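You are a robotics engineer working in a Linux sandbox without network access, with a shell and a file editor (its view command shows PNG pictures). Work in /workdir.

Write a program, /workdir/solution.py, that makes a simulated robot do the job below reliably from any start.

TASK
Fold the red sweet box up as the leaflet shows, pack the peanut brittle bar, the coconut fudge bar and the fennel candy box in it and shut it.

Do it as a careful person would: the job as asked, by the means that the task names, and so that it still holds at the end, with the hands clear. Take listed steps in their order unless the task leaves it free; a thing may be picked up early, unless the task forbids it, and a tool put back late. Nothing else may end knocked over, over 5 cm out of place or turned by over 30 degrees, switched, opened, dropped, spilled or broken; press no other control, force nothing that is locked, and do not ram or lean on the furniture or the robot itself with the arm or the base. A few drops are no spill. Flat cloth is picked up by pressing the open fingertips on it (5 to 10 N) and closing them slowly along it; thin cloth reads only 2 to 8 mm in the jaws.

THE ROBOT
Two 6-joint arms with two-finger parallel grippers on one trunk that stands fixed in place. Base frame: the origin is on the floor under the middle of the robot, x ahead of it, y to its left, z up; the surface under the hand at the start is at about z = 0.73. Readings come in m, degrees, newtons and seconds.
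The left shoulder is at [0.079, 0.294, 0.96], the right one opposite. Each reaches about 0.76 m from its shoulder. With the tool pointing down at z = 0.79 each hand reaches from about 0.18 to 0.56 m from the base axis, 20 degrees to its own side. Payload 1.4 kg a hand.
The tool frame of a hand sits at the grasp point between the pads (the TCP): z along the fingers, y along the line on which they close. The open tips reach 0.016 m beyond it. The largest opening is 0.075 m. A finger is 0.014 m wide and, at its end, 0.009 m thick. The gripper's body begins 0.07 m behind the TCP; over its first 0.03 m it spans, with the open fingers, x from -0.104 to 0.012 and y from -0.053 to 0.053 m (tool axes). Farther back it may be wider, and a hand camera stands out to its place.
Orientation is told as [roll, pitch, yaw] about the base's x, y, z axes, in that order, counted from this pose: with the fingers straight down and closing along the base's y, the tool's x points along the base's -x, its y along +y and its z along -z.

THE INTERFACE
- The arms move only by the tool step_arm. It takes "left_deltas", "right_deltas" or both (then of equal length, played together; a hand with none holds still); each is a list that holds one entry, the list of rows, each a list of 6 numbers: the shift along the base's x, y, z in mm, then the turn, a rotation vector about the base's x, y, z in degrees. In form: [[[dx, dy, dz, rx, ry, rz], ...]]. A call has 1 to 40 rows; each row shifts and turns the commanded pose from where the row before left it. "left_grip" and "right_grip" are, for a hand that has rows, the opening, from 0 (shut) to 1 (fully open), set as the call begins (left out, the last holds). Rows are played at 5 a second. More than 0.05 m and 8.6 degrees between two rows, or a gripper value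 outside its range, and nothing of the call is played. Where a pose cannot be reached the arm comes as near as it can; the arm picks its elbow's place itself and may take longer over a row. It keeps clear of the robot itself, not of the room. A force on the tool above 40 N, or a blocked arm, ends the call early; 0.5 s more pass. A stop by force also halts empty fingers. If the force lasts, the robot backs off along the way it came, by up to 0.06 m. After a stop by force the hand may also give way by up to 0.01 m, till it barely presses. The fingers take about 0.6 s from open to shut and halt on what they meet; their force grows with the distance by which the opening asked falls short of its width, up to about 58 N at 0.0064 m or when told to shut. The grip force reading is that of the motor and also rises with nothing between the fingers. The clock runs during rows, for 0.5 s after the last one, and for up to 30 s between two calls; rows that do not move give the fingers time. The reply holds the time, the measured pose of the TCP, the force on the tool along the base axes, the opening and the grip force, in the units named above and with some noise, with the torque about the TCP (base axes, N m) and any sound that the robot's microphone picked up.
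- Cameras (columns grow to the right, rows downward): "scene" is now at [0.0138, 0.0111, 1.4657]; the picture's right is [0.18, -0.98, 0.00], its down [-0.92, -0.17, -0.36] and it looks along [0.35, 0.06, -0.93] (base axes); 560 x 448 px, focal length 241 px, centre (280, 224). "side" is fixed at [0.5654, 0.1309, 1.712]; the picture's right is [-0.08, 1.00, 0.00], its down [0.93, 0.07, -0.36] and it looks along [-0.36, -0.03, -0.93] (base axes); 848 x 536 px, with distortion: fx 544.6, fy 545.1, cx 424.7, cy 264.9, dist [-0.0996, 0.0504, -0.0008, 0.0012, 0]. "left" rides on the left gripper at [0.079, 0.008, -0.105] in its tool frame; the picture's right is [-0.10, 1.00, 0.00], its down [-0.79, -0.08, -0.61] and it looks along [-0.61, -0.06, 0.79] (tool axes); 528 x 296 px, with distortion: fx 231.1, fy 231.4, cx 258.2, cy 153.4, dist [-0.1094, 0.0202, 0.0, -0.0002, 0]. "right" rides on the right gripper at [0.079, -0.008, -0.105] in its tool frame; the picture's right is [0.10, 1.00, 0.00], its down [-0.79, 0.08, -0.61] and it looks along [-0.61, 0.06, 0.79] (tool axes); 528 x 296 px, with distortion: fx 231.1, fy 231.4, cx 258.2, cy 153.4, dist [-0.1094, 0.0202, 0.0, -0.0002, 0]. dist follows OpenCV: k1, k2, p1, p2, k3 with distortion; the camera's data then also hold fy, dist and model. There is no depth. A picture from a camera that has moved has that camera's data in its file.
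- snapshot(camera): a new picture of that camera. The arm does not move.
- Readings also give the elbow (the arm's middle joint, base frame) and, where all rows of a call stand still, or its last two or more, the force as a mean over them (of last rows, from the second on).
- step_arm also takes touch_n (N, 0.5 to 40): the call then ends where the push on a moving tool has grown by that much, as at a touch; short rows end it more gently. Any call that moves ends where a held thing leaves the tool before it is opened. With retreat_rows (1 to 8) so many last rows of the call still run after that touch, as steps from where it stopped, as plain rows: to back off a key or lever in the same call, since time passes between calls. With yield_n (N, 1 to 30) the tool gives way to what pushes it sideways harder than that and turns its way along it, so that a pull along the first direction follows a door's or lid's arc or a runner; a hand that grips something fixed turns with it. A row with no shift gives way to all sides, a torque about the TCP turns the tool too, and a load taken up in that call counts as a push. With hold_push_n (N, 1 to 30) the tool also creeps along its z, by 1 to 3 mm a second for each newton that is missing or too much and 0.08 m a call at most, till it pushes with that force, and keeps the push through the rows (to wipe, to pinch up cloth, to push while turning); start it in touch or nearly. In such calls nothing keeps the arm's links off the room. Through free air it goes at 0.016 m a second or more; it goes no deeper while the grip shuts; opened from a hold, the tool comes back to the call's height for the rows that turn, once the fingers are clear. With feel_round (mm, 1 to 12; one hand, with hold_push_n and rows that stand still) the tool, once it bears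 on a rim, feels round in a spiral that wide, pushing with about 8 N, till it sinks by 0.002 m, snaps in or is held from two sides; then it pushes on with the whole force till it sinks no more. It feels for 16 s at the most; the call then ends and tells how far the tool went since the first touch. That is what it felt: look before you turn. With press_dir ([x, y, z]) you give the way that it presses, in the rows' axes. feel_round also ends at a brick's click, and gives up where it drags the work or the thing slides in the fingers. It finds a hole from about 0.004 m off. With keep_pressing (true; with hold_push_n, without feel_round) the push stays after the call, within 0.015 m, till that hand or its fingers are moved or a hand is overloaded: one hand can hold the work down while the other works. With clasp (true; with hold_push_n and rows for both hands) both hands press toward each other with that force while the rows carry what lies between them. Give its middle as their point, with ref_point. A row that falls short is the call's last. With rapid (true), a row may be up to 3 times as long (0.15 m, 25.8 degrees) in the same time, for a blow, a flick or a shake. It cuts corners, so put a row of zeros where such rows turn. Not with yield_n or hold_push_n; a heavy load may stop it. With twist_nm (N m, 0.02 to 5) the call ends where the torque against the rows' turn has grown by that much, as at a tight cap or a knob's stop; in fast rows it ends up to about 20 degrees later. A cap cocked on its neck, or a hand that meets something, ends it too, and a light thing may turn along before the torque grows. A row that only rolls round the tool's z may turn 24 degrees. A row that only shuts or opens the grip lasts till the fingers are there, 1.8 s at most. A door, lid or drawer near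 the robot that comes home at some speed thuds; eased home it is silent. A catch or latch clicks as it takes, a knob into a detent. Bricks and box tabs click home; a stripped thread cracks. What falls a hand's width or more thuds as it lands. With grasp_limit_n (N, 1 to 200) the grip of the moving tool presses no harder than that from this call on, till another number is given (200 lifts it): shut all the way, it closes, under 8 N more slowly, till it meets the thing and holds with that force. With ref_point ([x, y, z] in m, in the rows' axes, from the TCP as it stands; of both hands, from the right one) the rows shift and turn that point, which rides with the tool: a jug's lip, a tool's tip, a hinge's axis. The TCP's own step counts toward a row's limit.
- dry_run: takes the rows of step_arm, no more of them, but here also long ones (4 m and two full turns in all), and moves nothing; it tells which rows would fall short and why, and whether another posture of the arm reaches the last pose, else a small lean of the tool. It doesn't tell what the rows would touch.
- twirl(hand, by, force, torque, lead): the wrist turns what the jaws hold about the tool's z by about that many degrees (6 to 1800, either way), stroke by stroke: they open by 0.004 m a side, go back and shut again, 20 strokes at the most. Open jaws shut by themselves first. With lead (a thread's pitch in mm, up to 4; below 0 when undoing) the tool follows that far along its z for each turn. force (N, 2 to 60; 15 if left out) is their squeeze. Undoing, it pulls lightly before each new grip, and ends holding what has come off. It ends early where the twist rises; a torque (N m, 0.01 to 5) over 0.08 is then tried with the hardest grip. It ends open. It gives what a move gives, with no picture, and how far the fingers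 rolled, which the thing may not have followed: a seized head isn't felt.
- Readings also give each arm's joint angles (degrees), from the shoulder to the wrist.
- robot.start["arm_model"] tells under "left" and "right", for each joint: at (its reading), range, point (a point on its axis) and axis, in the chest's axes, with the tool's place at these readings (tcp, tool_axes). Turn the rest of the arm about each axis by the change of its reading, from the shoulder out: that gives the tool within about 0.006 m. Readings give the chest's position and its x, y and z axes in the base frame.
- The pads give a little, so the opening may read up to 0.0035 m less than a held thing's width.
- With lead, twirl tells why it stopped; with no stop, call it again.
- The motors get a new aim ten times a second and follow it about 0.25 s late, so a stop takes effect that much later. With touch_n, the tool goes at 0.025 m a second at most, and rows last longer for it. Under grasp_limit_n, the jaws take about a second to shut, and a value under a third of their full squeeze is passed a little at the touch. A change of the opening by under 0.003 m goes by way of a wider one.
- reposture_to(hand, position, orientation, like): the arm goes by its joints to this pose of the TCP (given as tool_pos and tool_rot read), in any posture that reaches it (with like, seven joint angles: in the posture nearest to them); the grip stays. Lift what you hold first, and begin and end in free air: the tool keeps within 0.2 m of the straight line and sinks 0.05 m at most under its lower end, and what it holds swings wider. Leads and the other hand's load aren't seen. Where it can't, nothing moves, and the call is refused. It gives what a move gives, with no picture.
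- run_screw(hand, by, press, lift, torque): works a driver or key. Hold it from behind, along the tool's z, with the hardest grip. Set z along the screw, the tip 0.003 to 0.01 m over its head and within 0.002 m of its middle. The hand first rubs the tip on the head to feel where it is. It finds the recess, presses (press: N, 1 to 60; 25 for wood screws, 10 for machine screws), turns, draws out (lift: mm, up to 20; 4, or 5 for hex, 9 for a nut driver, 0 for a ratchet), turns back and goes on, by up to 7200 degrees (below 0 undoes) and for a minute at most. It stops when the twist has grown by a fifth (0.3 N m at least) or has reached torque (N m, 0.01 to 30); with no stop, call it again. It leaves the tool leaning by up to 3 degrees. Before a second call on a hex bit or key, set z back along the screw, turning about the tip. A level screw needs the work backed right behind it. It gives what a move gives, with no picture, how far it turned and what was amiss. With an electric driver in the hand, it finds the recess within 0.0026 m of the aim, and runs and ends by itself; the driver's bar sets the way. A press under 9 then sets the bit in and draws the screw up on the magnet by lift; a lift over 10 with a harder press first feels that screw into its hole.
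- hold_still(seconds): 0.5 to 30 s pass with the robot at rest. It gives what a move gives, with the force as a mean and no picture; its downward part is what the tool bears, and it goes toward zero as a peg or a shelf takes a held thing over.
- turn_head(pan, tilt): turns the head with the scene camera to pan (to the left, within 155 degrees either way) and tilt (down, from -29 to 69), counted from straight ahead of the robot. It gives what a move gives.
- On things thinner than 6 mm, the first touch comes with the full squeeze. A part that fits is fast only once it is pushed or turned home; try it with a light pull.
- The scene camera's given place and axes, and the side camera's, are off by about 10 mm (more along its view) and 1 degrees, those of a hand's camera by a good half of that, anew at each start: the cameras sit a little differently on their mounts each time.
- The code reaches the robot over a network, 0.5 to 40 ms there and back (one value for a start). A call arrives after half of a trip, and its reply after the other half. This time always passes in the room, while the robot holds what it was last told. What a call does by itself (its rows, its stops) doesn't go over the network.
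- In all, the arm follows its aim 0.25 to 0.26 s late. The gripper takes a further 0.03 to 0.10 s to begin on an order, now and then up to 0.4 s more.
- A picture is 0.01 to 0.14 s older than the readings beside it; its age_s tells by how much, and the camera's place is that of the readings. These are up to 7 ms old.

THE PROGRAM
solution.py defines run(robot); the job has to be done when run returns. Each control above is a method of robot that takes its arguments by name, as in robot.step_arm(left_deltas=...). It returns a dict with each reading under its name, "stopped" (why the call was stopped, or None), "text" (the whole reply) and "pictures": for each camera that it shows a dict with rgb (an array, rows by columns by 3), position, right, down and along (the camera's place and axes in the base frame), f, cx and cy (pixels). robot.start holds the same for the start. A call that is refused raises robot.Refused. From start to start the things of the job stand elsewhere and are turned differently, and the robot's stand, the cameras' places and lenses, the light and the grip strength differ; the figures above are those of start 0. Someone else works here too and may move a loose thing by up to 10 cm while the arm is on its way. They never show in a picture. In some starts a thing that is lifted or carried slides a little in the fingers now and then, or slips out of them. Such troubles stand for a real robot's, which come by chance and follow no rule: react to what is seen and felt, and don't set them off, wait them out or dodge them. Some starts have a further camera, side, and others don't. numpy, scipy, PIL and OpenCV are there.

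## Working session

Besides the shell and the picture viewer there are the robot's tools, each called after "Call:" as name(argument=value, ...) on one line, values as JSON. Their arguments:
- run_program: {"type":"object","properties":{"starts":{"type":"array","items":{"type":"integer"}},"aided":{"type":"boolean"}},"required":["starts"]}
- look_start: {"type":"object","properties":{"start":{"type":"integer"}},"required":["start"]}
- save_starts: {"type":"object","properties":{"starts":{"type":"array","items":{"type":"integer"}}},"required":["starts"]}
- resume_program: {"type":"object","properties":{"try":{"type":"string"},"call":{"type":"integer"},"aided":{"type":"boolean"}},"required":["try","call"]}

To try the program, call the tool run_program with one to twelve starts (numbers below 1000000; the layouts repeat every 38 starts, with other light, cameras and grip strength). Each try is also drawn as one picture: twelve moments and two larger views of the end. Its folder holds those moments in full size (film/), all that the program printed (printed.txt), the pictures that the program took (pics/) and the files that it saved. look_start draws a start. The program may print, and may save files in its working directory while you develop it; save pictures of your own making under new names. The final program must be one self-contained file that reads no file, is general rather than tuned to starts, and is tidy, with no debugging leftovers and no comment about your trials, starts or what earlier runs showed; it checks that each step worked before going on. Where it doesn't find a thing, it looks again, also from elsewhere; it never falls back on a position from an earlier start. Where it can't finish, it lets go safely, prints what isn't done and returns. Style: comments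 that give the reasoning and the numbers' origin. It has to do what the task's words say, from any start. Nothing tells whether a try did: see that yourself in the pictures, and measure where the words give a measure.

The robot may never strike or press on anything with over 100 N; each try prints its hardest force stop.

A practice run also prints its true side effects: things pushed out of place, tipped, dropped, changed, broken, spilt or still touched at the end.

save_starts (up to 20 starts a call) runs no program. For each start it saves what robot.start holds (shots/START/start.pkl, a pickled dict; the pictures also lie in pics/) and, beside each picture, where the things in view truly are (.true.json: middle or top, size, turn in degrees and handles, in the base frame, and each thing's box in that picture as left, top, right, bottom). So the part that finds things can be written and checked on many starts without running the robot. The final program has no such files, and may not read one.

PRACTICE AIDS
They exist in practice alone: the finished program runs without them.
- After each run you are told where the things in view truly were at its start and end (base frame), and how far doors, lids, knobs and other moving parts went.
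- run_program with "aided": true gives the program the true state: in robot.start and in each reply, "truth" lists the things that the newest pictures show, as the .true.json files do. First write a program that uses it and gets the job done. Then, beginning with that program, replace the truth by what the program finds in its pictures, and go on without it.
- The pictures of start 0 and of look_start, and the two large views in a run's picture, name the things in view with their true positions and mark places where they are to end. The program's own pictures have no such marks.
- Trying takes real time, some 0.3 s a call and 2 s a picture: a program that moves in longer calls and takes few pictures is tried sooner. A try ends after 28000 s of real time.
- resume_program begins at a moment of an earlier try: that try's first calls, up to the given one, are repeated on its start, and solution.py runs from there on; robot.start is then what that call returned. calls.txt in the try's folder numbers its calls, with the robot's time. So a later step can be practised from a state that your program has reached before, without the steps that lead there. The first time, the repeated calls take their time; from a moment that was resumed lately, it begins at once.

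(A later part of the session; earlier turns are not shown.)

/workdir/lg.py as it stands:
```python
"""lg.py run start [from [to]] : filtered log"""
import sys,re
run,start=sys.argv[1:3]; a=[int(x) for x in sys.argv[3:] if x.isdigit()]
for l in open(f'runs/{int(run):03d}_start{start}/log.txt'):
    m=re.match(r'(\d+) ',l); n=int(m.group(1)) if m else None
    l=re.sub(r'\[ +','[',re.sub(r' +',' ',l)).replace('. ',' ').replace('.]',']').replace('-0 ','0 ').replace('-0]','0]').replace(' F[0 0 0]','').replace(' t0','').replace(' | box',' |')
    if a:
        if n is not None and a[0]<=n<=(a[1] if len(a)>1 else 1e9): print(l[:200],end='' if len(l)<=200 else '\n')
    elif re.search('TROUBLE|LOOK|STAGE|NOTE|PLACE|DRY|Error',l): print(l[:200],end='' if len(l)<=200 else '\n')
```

```bash
cd /workdir && sed -n '1914p;1972p' built.py; python3 lg.py 92 5 158 173 | cut -c1-150 | grep -v PRINT; echo; python3 lg.py 92 16 338 348| cut -c1-150| grep -v PRINT; echo; python3 lg.py 92 16 594 600| cut -c1-220| grep -v PRINT; echo; python3 lg.py 92 2 340 348| cut -c1-150| grep -v PRINT; grep NOTE runs/092_start0/log.txt | cut -c1-220 | grep reach; python3 lg.py 92 0 28 36 | cut -c1-150| grep -v PRINT
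```

```text
    bend(hand, partial(grip, reach=reach), 120, end, force, point)
    hand.move(pose_at(start), step=15)
158 267s travel:630 r [206 65 65] err[-2 1 2][0 0 0] w74.9 |[-0.6 -2.7 -0.1]
161 271s travel:630 r [91 10 60] err[-2 -3 -1][0 0 0] w74.9 |[-0.6 -2.7 0 ]
162 271s LOOK 2v 432 0.91 0.002 cpu0.3 [541.9 -176 -62.2] err [1 -0.7 0.3] {} 
162 271s TRY fold_front() 8
162 271s PLACE [495 -140 -72] ['right'] [12]
164 282s travel:630 r [-26 -126 50] err[1 -2 -1][0 0 0] w50.0 |[-1 0.7 -0.3]
165 283s scoop:1875 r [-35 -100 25] err[0 1 -2][0 0 0] w50.0 |[-1 0.7 -0.3]
166 285s scoop:1876 r [-36 -97 30] err[-1 -7 -3][-1 0 0] w18.2 front=22 back=2 base=3 |[-2.2 4.7 -0.8] t3
167 286s shut_jaws:1421 r [-38 -89 36] err[-3 1 3][1 0 0] w2.2 front=42 |[-3.9 5.7 -0.8] t2
168 289s bend:1416 r [-39 -56 49] err[-4 3 4][1 0 0] F[0 0 -5] w2.3 front=88 back=0 base=0 |[-4.8 6.2 -1.1]
169 290s overfold:1911 r [-38 -55 48] err[-3 4 3][1 0 -1] F[0 0 -3] w2.3 |[-4.8 6.2 -1.1]
170 291s carry:1499 r [-21 -90 48] err[0 15 2][4 0 1] F[0 0 -3] w2.3 front=85 |[17.6 -32.1 -9.5]
171 292s carry:1503 r [-36 -61 48] err[-1 -2 3][1 0 0] F[0 0 -3] w2.3 front=88 |[-5.8 1.7 -0.1]
172 294s bend:1416 r [-37 -36 42] err[-2 -1 0][0 1 0] F[0 0 -5] w2.2 front=119 |[-6.8 2 0.3]
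172 294s TROUBLE Trouble('the right arm cannot reach') ['counted:128', 'fold_front:1931', 'overfold:1914', 'bend:1416', 'move:553', 'go:531', 'rows:40
173 295s retreat:657 r [-37 -36 42] err[-2 -1 0][0 0 0] w2.2 |[-6.8 2 0.1] t1

338 596s travel:630 l [81 -60 86] err[-1 0 -2][0 0 0] w34.5 |[-0.5 -0.3 -0.3]
339 598s hold:1517 l [50 -60 44] err[0 0 -2][0 0 0] w34.5 |[-0.5 -0.3 0.1]
340 599s shut_jaws:1421 l [49 -60 44] err[-1 -1 -1][0 0 0] w2.3 |[-0.5 -0.3 0.1]
341 600s bend:1416 l [49 -58 47] err[-1 1 1][0 0 0] F[0 0 -2] w2.3 front=88 |[-1.5 0.7 -0.1] t1
342 600s arrange:1548 l [52 -58 44] err[2 1 -2][0 -1 0] F[0 0 -8] w2.3 front=90 |[-2.5 -0.3 -0.1]
344 606s travel:630 r [135 8 200] err[0 1 -3][0 0 0] w74.8 |[-2.5 -0.3 -0.3]
345 606s LOOK 1v 220 0.92 0.001 cpu0.1 [438 203.5 0.1] err [0.6 0.7 0.1] {} 
347 613s travel:630 r [167 99 47] err[0 0 -2][0 0 0] w0.0 |[-0.6 -0.7 0.2]
347 613s TROUBLE Trouble('the right arm cannot reach') ['counted:128', 'fold_ear:1972', 'move:553', 'go:531', 'rows:400']

595 1094s travel:630 l [49 -73 206] err[3 2 1][0 0 0] w74.5 |[3.2 0.6 -0.8]
598 1097s travel:630 l [16 -61 205] err[1 0 0][0 0 0] w74.5 |[3.2 0.6 -0.8]
599 1097s LOOK 2v 322 0.82 0.001 cpu5.7 [518.3 60.6 11.1] err [0.8 1.9 0 ] {'back ear': -4, 'left front ear': -6} 
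599 1097s STAGE fold_side(1)
599 1097s TRY fold_side(1) 1
599 1097s PLACE [435 160 12] ['right', 'left'] [12]
600 1107s NOTE {'right hand out of reach, approached as far as the arm can': 'row 8 (row 8: the arm would meet the other arm; short by 0.008 m and 0.0 degrees)'}
600 1107s TROUBLE Trouble('the right hand fell short') ['counted:128', 'fold_side:2135', 'crease_side:2027', 'arrange:1545', 'bring:1536', 'carry:1499', 'go:536']
600 1107s Traceback (most recent call last):

340 629s hold:1517 r [51 -61 45] err[1 -2 -1][-1 0 0] w33.9 |[-1.4 0.3 -0.4]
341 630s shut_jaws:1421 r [51 -60 44] err[1 -1 -2][0 0 0] w2.2 front=90 |[-1.3 -0.7 -0.6]
342 631s bend:1416 r [51 -61 45] err[1 -2 -1][0 0 0] F[0 0 -2] w2.2 |[-1.3 -0.7 -0.3]
343 632s arrange:1548 r [52 -60 44] err[2 -1 -1][0 0 0] F[0 0 -8] w2.2 |[-0.2 -1.6 -0.3]
345 638s travel:630 l [77 63 202] err[-3 0 -3][0 0 -1] w74.9 |[-0.2 -1.6 -0.7]
346 638s LOOK 1v 220 0.89 0.004 cpu1.2 [383.7 -81 -8.2] err [2.9 -1.4 0.5] {'front ear': 5, 'back ear': -4} 
348 647s travel:630 l [166 104 33] err[0 0 -5][-2 -1 0] w0.0 |[-2.9 1.4 -0.1]
348 647s TROUBLE Trouble('the left arm did not arrive') ['counted:128', 'fold_ear:1970', 'approach:665', 'travel:632']
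32 33s NOTE  {'right hand out of reach, approached as far as the arm can': "row 23 (row 23: the arm would meet the robot's body; short by 0.003 m and 2.0 degrees)"}
80 86s NOTE  {'right hand out of reach, approached as far as the arm can': "row 36 (row 36: the arm would meet the robot's body; short by 0.016 m and 3.0 degrees)"}
30 27s travel:630 l [471 -16 213] err[2 0 -2][0 0 0] w75.1 
32 33s NOTE {'right hand out of reach, approached as far as the arm can': "row 23 (row 23: the arm would meet the robot's body; short by 0.003 m and 2
32 33s TROUBLE Trouble('the right hand fell short') ['counted:128', 'survey:1181', 'snap_from:694', 'travel:630', 'go:536']
34 34s TRY survey() 2
35 35s survey:1166 r w75.2 
```

```bash
cd /workdir; wc -l src/*; cat src/10* src/20* src/30*
```

```text
   174 src/10_geometry.py
    90 src/20_blank.py
   152 src/30_arm.py
   291 src/40_hand.py
   383 src/50_sight.py
   306 src/60_job.py
   235 src/70_place.py
   142 src/75_sweets.py
   478 src/80_fold.py
    44 src/90_run.py
  2295 total
"""Fold the red sweet box (a roll-end tray with a tuck lid), pack the three sweets in it and shut it.

Lengths are in mm, angles in degrees, forces in N. The world frame is the robot's base frame with z = 0 on the
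table. Poses are 4 x 4 matrices, and most functions take whole arrays of them.

The box frame has its origin in the middle of the box's floor, y toward the lid and x toward the right side wall.
The box is symmetric, so every move is written for the right hand and the right side; the left hand plays it mirrored.
"""
from functools import partial

import cv2
import numpy as np
from scipy.ndimage import distance_transform_edt, map_coordinates
from scipy.optimize import least_squares
from scipy.spatial import cKDTree
from scipy.spatial.transform import Rotation

DEG = np.pi / 180
TABLE = 730                 # height of the table in the base frame
RIGHT, LEFT = 1, -1
EYE = np.eye(4)
X, Y, Z = np.eye(3)


class Trouble(Exception):
    """A step did not go as planned: the hands let go, and the program looks again before it goes on."""


class Blocked(Trouble):
    """A move was given up before it began."""


# ---------------------------------------------------------------------------------------------------- geometry

def sin(a):
    return np.sin(a * DEG)


def cos(a):
    return np.cos(a * DEG)


def atan2(y, x):
    return np.arctan2(y, x) / DEG


def wrap(a):
    return (a + 180) % 360 - 180


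def norm(v):
    return np.linalg.norm(v, axis=-1)


def unit(v):
    return v / np.maximum(norm(v), 1e-9)[..., None]


def dot(a, b):
    return (a * b).sum(-1)


def vector(*parts):
    return np.stack(np.broadcast_arrays(*parts), -1).astype(float)


def twist(axis, point=(0, 0, 0)):
    """Generator of the turns about a line."""
    matrix = np.zeros((4, 4))
    matrix[:3, :3] = np.cross(np.eye(3), axis)
    matrix[:3, 3] = -matrix[:3, :3] @ point
    return matrix


def screw(generator, angle):
    angle = np.asarray(angle)[..., None, None]
    return EYE + sin(angle) * generator + (1 - cos(angle)) * (generator @ generator)


TWISTS = [twist(axis) for axis in (X, Y, Z)]


def rx(angle):
    return screw(TWISTS[0], angle)


def ry(angle):
    return screw(TWISTS[1], angle)


def rz(angle):
    return screw(TWISTS[2], angle)


def shift(offset):
    pose = np.tile(EYE, np.shape(offset)[:-1] + (1, 1))
    pose[..., :3, 3] = offset
    return pose


def frame(x, y, z, origin=(0, 0, 0)):
    pose = shift(origin + 0. * z)
    pose[..., :3, :3] = np.stack([x, y, z], -1)
    return pose


def nudge(step):
    """Pose from a shift and a rotation vector (six numbers)."""
    pose = shift(step[..., :3])
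    turns = Rotation.from_rotvec(step[..., 3:].reshape(-1, 3), degrees=True)
    pose[..., :3, :3] = turns.as_matrix().reshape(pose[..., :3, :3].shape)
    return pose


def difference(a, b):
    """The shift and the rotation vector that lead from pose b to pose a."""
    turn = a[..., :3, :3] @ np.swapaxes(b[..., :3, :3], -1, -2)
    turn = Rotation.from_matrix(turn.reshape(-1, 3, 3)).as_rotvec(degrees=True).reshape(turn.shape[:-1])
    return np.concatenate([a[..., :3, 3] - b[..., :3, 3], turn], -1)


def between(a, b, t):
    """Poses on the straight way from a to b."""
    part = nudge(np.multiply.outer(t, difference(b, a)))
    part[..., :3, :3] = part[..., :3, :3] @ a[:3, :3]
    part[..., :3, 3] += a[:3, 3]
    return part


inv = np.linalg.inv


def put(pose, points):
    """Points (one, or rows of them) carried by a pose or by an array of poses."""
    if np.ndim(points) == 1:
        return pose[..., :3, :3] @ points + pose[..., :3, 3]
    return points @ np.swapaxes(pose[..., :3, :3], -1, -2) + pose[..., None, :3, 3]


def lying(x, y, yaw):
    """Pose of a thing on the table."""
    return shift(vector(x, y, 0)) @ rz(yaw)


def place_of(pose):
    return vector(pose[..., 0, 3], pose[..., 1, 3], atan2(pose[..., 1, 0], pose[..., 0, 0]))


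class Grid:
    """Square cells over a rectangle; arrays over it are indexed by x, then y."""

    def __init__(self, low, high, cell):
        self.low, self.cell = np.array(low, float), cell
        xs, ys = (np.arange(a, b, cell) for a, b in zip(low, high))
        self.points = vector(xs[:, None], ys, 0)
        self.shape = np.array(self.points.shape[:2])

    def index(self, points):
        return (points[..., :2] - self.low) / self.cell

    def read(self, values, points):
        i = np.clip(np.rint(self.index(points)).astype(int), 0, self.shape - 1)
        return values[i[..., 0], i[..., 1]]

    def fill(self, *outlines):
        mask = np.zeros(self.shape, np.uint8)
        for outline in outlines:
            cv2.fillPoly(mask, [np.rint(16 * self.index(outline)[:, ::-1]).astype(np.int32)], 1, shift=4)
        return mask > 0

    def distance(self, mask):
        """Distance from the marked cells; negative among them."""
        return self.cell * (distance_transform_edt(~mask) - distance_transform_edt(mask)).astype(np.float32)


# ---------------------------------------------------------------------------------------------------- the box

CARD = 3                    # thickness; the creases turn about the card's middle


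def mirrored(outline):
    return [(-x, y) for x, y in outline[::-1]]


def whole(half):
    return half + mirrored(half)


# The flat blank, measured in rectified pictures. For each panel: its parent, a point of its crease, the direction
# from the crease to its free end, and its outline (counterclockwise). Angles are 0 when flat, positive folded in.
EAR = [(89.9, 62.8), (142, 62.8), (145.3, 65.5), (145.3, 106), (123, 119.5), (89.9, 122.5)]
PANELS = {
    'base': (None, (0, 59), -Y, whole([(93.3, -59), (93.3, 59)])),      # the lid's weight can rock the box back
    'front': ('base', (0, -59), -Y, whole([(0, -113.5), (7.4, -116.6), (10.5, -124), (89.9, -123.5), (89.9, -59)])),
    'back': ('base', (0, 59), Y, whole([(89.9, 59), (89.9, 123.8)])),
    'lid': ('back', (0, 123.8), Y, whole([(82, 123.8), (82, 238.5)])),
    'flap': ('lid', (0, 238.5), Y, whole([(78.3, 238.5), (78.3, 279), (75.8, 288), (69, 294.8), (60, 297.3)])),
}
SIDE_PANELS = {
    'front ear': ('front', (89.9, 0), X, [(x, -y) for x, y in EAR[::-1]]),
    'back ear': ('back', (89.9, 0), X, EAR),
    'outer': ('base', (93.3, 0), X, [(93.3, -60.3), (158.3, -60.3), (158.3, 60.3), (93.3, 60.3)]),
    'top': ('outer', (158.3, 0), X, [(158.3, -56), (165.1, -56), (165.1, 56), (158.3, 56)]),
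    'inner': ('top', (165.1, 0), X, [(165.1, -56), (228.5, -54), (228.5, 54), (165.1, 56)]),
    'wing': ('lid', (82, 0), X, [(82, 126.5), (95, 129.5), (108, 137.5), (124, 153.5), (138.5, 175),
                                 (138.5, 212.5), (82, 232)]),
}


def on_side(name, side):
    return 'left ' + name if side == LEFT and name in SIDE_PANELS else name


PANELS |= SIDE_PANELS
PANELS |= {on_side(name, LEFT): (on_side(parent, LEFT), (-x, y), -out, mirrored(outline))
           for name, (parent, (x, y), out, outline) in SIDE_PANELS.items()}
NAMES = list(PANELS)
PARENTS = [NAMES.index(parent or 'base') for parent, _, _, _ in PANELS.values()]
OUTLINES = [vector(*np.transpose(outline), CARD / 2) for _, _, _, outline in PANELS.values()]
CREASES = np.array([twist(np.cross(out, Z), (*point, CARD / 2)) for _, point, out, _ in PANELS.values()])
RIDES_ON = np.eye(len(NAMES), dtype=bool)           # [i, j]: panel i moves when crease j turns
for child, parent in enumerate(PARENTS):
    RIDES_ON[child] |= RIDES_ON[parent]

SHEET = Grid((-290, -185), (290, 360), 1)
OUTSIDE = [SHEET.distance(SHEET.fill(outline)) for outline in OUTLINES]      # in-plane distance from each panel
MIDDLE = np.array([0, 59, 0.])                      # the flat blank's centre of area


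def frames(angles):
    """For each panel, the pose that takes it from the flat blank to its folded place in the box frame."""
    poses = screw(CREASES, [angles.get(name, 0) for name in NAMES])
    for child in range(1, len(NAMES)):
        poses[child] = poses[PARENTS[child]] @ poses[child]
    return poses


def panel(name, angles):
    return frames(angles)[NAMES.index(name)]


def corners(angles):
    return np.vstack([put(pose, outline) for pose, outline in zip(frames(angles), OUTLINES)])


def card_distance(points, angles):
    """Distance from points in the box frame to the nearest panel."""
    nearest = np.inf
    for pose, outside in zip(inv(frames(angles)), OUTSIDE):
        flat = put(pose, points)
        nearest = np.minimum(nearest, np.hypot(np.maximum(SHEET.read(outside, flat), 0), flat[..., 2] - CARD / 2))
    return nearest - CARD / 2


def edge_samples(spacing):
    """Points along all panel outlines, with their outward normals and their panels' numbers."""
    rows = []
    for number, outline in enumerate(OUTLINES):
        for a, b in zip(outline, np.roll(outline, -1, 0)):
            count = int(norm(b - a) / spacing)
            rows += [(*(a + (b - a) * (i + .5) / count), *np.cross(unit(b - a), Z), number) for i in range(count)]
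    rows = np.array(rows)
    return rows[:, :3], rows[:, 3:6], rows[:, 6].astype(int)


# ---------------------------------------------------------------------------------------------------- the arms

# The joints are soft. These figures, per joint from the shoulder out, were fitted to the hand cameras' true places.
FRICTION = np.array([.27, .85, .6, .5, .42, .45])       # how far a moving joint trails its command
SAG = np.array([.03, -.1, .35, -.2, 0, .03])            # where it rests, counted from its command
SOFTNESS = 1 / DEG / np.array([72, 65, 80, 12, 12.5, 12.5])     # degrees for each N m of outer load
FLEX = np.array([0, .05, .01, .48, .86, .71])           # unread bending, degrees for each N m of the arm's weight
GIVE = np.array([.06, .07, .06, .07, .11, .1])          # unread share of the lag behind the command
MASSES = np.array([0, 1.4, 1, .5, .4, .6])              # kg, the link after each joint

# What differs from start to start, with its mean and spread: the six joints' zeros, the shift and turn of the
# shoulder, and the shift and turn of the tool.
ERROR_MEAN = np.array([0, 0, .3, 0, 0, 0, 0, 0, 0, 0, -.85, 0, 1.65, 0, 0, 0, 0, 0])
ERROR_SPREAD = np.array([.3, .4, .4, 3, 2, 3, 12, 4, 4, .2, .3, .2, .5, .5, .5, .3, .3, .3])


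class Arm:
    """Where an arm truly is, and which commands put it where it should be."""

    def __init__(self, side, start):
        self.side, self.name = side, 'right' if side == RIGHT else 'left'
        model = start['arm_model'][self.name]
        self.live = [0, 1, 3, 4, 5, 6]                  # the third of the seven listed joints is a dummy
        chest = Z * (1000 * start['chest position'][2] - TABLE)
        self.axes = unit(np.array(model['axis'], float)[self.live])
        self.pivots = 1000 * np.array(model['point'])[self.live] + chest
        self.twists = np.array([twist(axis, point) for axis, point in zip(self.axes, self.pivots)])
        self.zero = np.array(model['at'])[self.live]
        self.low, self.high = np.array(model['range'], float)[self.live].T
        left, _, right = np.linalg.svd(np.array(model['tool_axes']))
        self.tool = frame(*(left @ right), 1000 * np.array(model['tcp']) + chest)
        self.errors = ERROR_MEAN.copy()
        self.read(start)
        self.reset()

    def read(self, reply):
        roll, pitch, yaw = reply[self.name + '_tool_rot']
        position = 1000 * np.array(reply[self.name + '_tool_pos']) - TABLE * Z
        self.reported = shift(position) @ rz(yaw) @ ry(pitch) @ rx(roll) @ ry(180)
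        # The joints are told to 0.1 degree only, so they are trimmed to fit the finer tool position.
        joints = np.array(reply[self.name + '_joint angles'])[self.live]
        pose, axes, points = self.forward(joints)
        lever = np.cross(axes, pose[:3, 3] - points) * DEG
        self.joints = joints + lever @ np.linalg.solve(lever.T @ lever + 12 * np.eye(3), position - pose[:3, 3])
        self.width = 1000 * reply[self.name + '_gripper_width']

    def reset(self):
        """After a stop the robot takes the measured pose as its command."""
        self.command, self.commanded = self.reported, self.joints
        self.planned, self.lead = self.joints, np.zeros(6)
        self.aim = self.pose()
        self.force, self.point = np.zeros(3), np.zeros(3)

    def forward(self, joints):
        """The ideal arm's tool pose, joint axes and a point on each axis."""
        links = screw(self.twists, joints - self.zero)
        for i in range(1, 6):
            links[..., i, :, :] = links[..., i - 1, :, :] @ links[..., i, :, :]
        axes = dot(links[..., :3, :3], self.axes[:, None])
        points = dot(links[..., :3, :3], self.pivots[:, None]) + links[..., :3, 3]
        return links[..., 5, :, :] @ self.tool, axes, points

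    def true(self, joints, lag=0, errors=None):
        """Like forward, with the arm's errors and its bending under its own weight."""
        errors = self.errors if errors is None else errors
        pose, axes, points = self.forward(joints)
        centres = (points + points[..., [0, 2, 3, 4, 4, 5], :]) / 2
        centres[..., 4, :], centres[..., 5, :] = points[..., 5, :], put(pose, -100 * Z)
        outward = np.triu(np.ones((6, 6))) * MASSES
        weight = -9.81e-3 * np.cross(axes, outward @ centres - outward.sum(1)[:, None] * points)[..., 2]
        lag = lag + np.zeros(6)
        play = .2 * np.tanh(lag / .17) * (np.arange(6) == 0)        # backlash of the first joint
        pose, axes, points = self.forward(joints + errors[..., :6] + FLEX * weight + GIVE * lag + play)
        shoulder = shift(self.pivots[0]) @ nudge(errors[..., 6:12]) @ shift(-self.pivots[0])
        return shoulder @ pose @ nudge(errors[..., 12:]), axes, points

    def pose(self):
        return self.true(self.joints, self.joints - self.commanded)[0]

    def inverse(self, pose):
        """Joint readings for tool poses in closed form, good to a degree or so. The lengths are the arm model's."""
        x, y, z = np.moveaxis(pose[..., :3, :3], -1, 0)
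        wrist = put(pose, np.array([-44, 0, -166.3])) - self.errors[6:9] - (*self.pivots[0, :2], self.pivots[1, 2])
        bearing = atan2(wrist[..., 1], wrist[..., 0])
        out, across = vector(cos(bearing), sin(bearing), 0), vector(-sin(bearing), cos(bearing), 0)
        pitch = atan2(dot(z, out), z[..., 2]) % 360
        ahead = cos(pitch)[..., None] * out - sin(pitch)[..., None] * Z
        u, v = norm(wrist[..., :2]) - 20 - 74 * sin(pitch), wrist[..., 2] - 74 * cos(pitch)
        upper, fore, crook = 264, np.hypot(60, 245), atan2(60, 245)
        stretch = (u * u + v * v - upper ** 2 - fore ** 2) / (2 * upper * fore)
        bend = np.arccos(np.clip(stretch, -1, 1)) / DEG
        shoulder = atan2(u, v) - atan2(fore * sin(bend), upper + fore * cos(bend))
        elbow = bend + crook
        joints = vector(self.side * bearing, shoulder, elbow - 200 * np.maximum(stretch - 1, 0),
                        pitch - shoulder - elbow, np.arccos(np.clip(self.side * dot(z, across), -1, 1)) / DEG,
                        self.side * atan2(-dot(ahead, y), dot(ahead, x)))
        return joints - self.errors[:6]

    def margin(self, joints):
        """Degrees to the nearest joint limit; an elbow under 25 degrees counts as stretched out."""
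        return np.minimum(np.minimum(joints - self.low, self.high - joints).min(-1), joints[..., 2] - 25)

    def solve(self, poses, lag=0, joints=None):
        """Joint readings at which the tool truly has these poses, and by how much each pose is missed."""
        joints = self.inverse(poses) if joints is None else joints
        weights = np.array([1, 1, 1, 3.5, 3.5, 3.5])                # a degree counts as 3.5 mm
        for _ in range(10):
            joints = np.clip(joints, self.low + .6, self.high - .6)
            pose, axes, points = self.true(joints, lag)
            miss = difference(poses, pose) * weights
            if np.abs(miss).max() < .05:
                break
            effect = np.concatenate([np.cross(axes, pose[..., None, :3, 3] - points) * DEG, axes], -1) * weights
            pull = dot(effect, miss[..., None, :])
            effect[np.where(pull > 0, self.high - joints, joints - self.low) < .61] = 0      # a joint at its limit stays there
            normal = effect @ np.swapaxes(effect, -1, -2) + .003 * np.eye(6)
            joints = joints + np.clip(np.linalg.solve(normal, effect @ miss[..., None])[..., 0], -15, 15)
        return np.clip(joints, self.low + .6, self.high - .6), norm(miss)

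    def torques(self, joints, force, point):
        """N m at each joint for a force at a point of the tool."""
        pose, axes, points = self.forward(joints)
        return np.cross(axes, put(pose, point)[..., None, :] - points) @ force / 1000

    def rows(self, poses, force, point):
        """Rows for step_arm that take the tool through the poses while its push changes to the given force.

        Each joint is commanded ahead by its friction, in the direction in which it moves, and by its share of the
        force: that is all that makes the soft arm arrive within a millimetre, or press with a known force.
        """
        joints, miss = self.solve(poses, -self.lead)
        if miss.max() > 20:
            raise Trouble(f'the {self.name} arm cannot reach')
        share = np.linspace(0, 1, len(poses) + 1)[1:, None]
        load = SOFTNESS * ((1 - share) * self.torques(joints, self.force, self.point)
                           + share * self.torques(joints, force, point))
        joints = self.solve(poses, -self.lead - load, joints)[0]
        pressing = self.force.any()
        last = self.planned if pressing else self.joints
        leads = [self.lead if pressing else self.commanded - self.joints + SAG]
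        for change in np.diff(np.vstack([last, joints]), axis=0):
            leads.append(np.clip(leads[-1] + 4 * change, -FRICTION, FRICTION))
        joints = self.solve(poses, -np.array(leads[1:]) - load, joints)[0]
        commanded = np.clip(joints + leads[1:] + load - SAG, self.low + .6, self.high - .6)
        commands = np.concatenate([[self.command], self.forward(commanded)[0]])
        self.command, self.commanded, self.planned, self.lead = commands[-1], commanded[-1], joints[-1], leads[-1]
        self.aim, self.force, self.point = poses[-1], force, point
        rows = difference(commands[1:], commands[:-1])
        parts = 1 + np.maximum(norm(rows[:, :3]) / 49, norm(rows[:, 3:]) / 8.5).astype(int)     # a row's limits
        return np.repeat(rows / parts[:, None], parts, 0)
```

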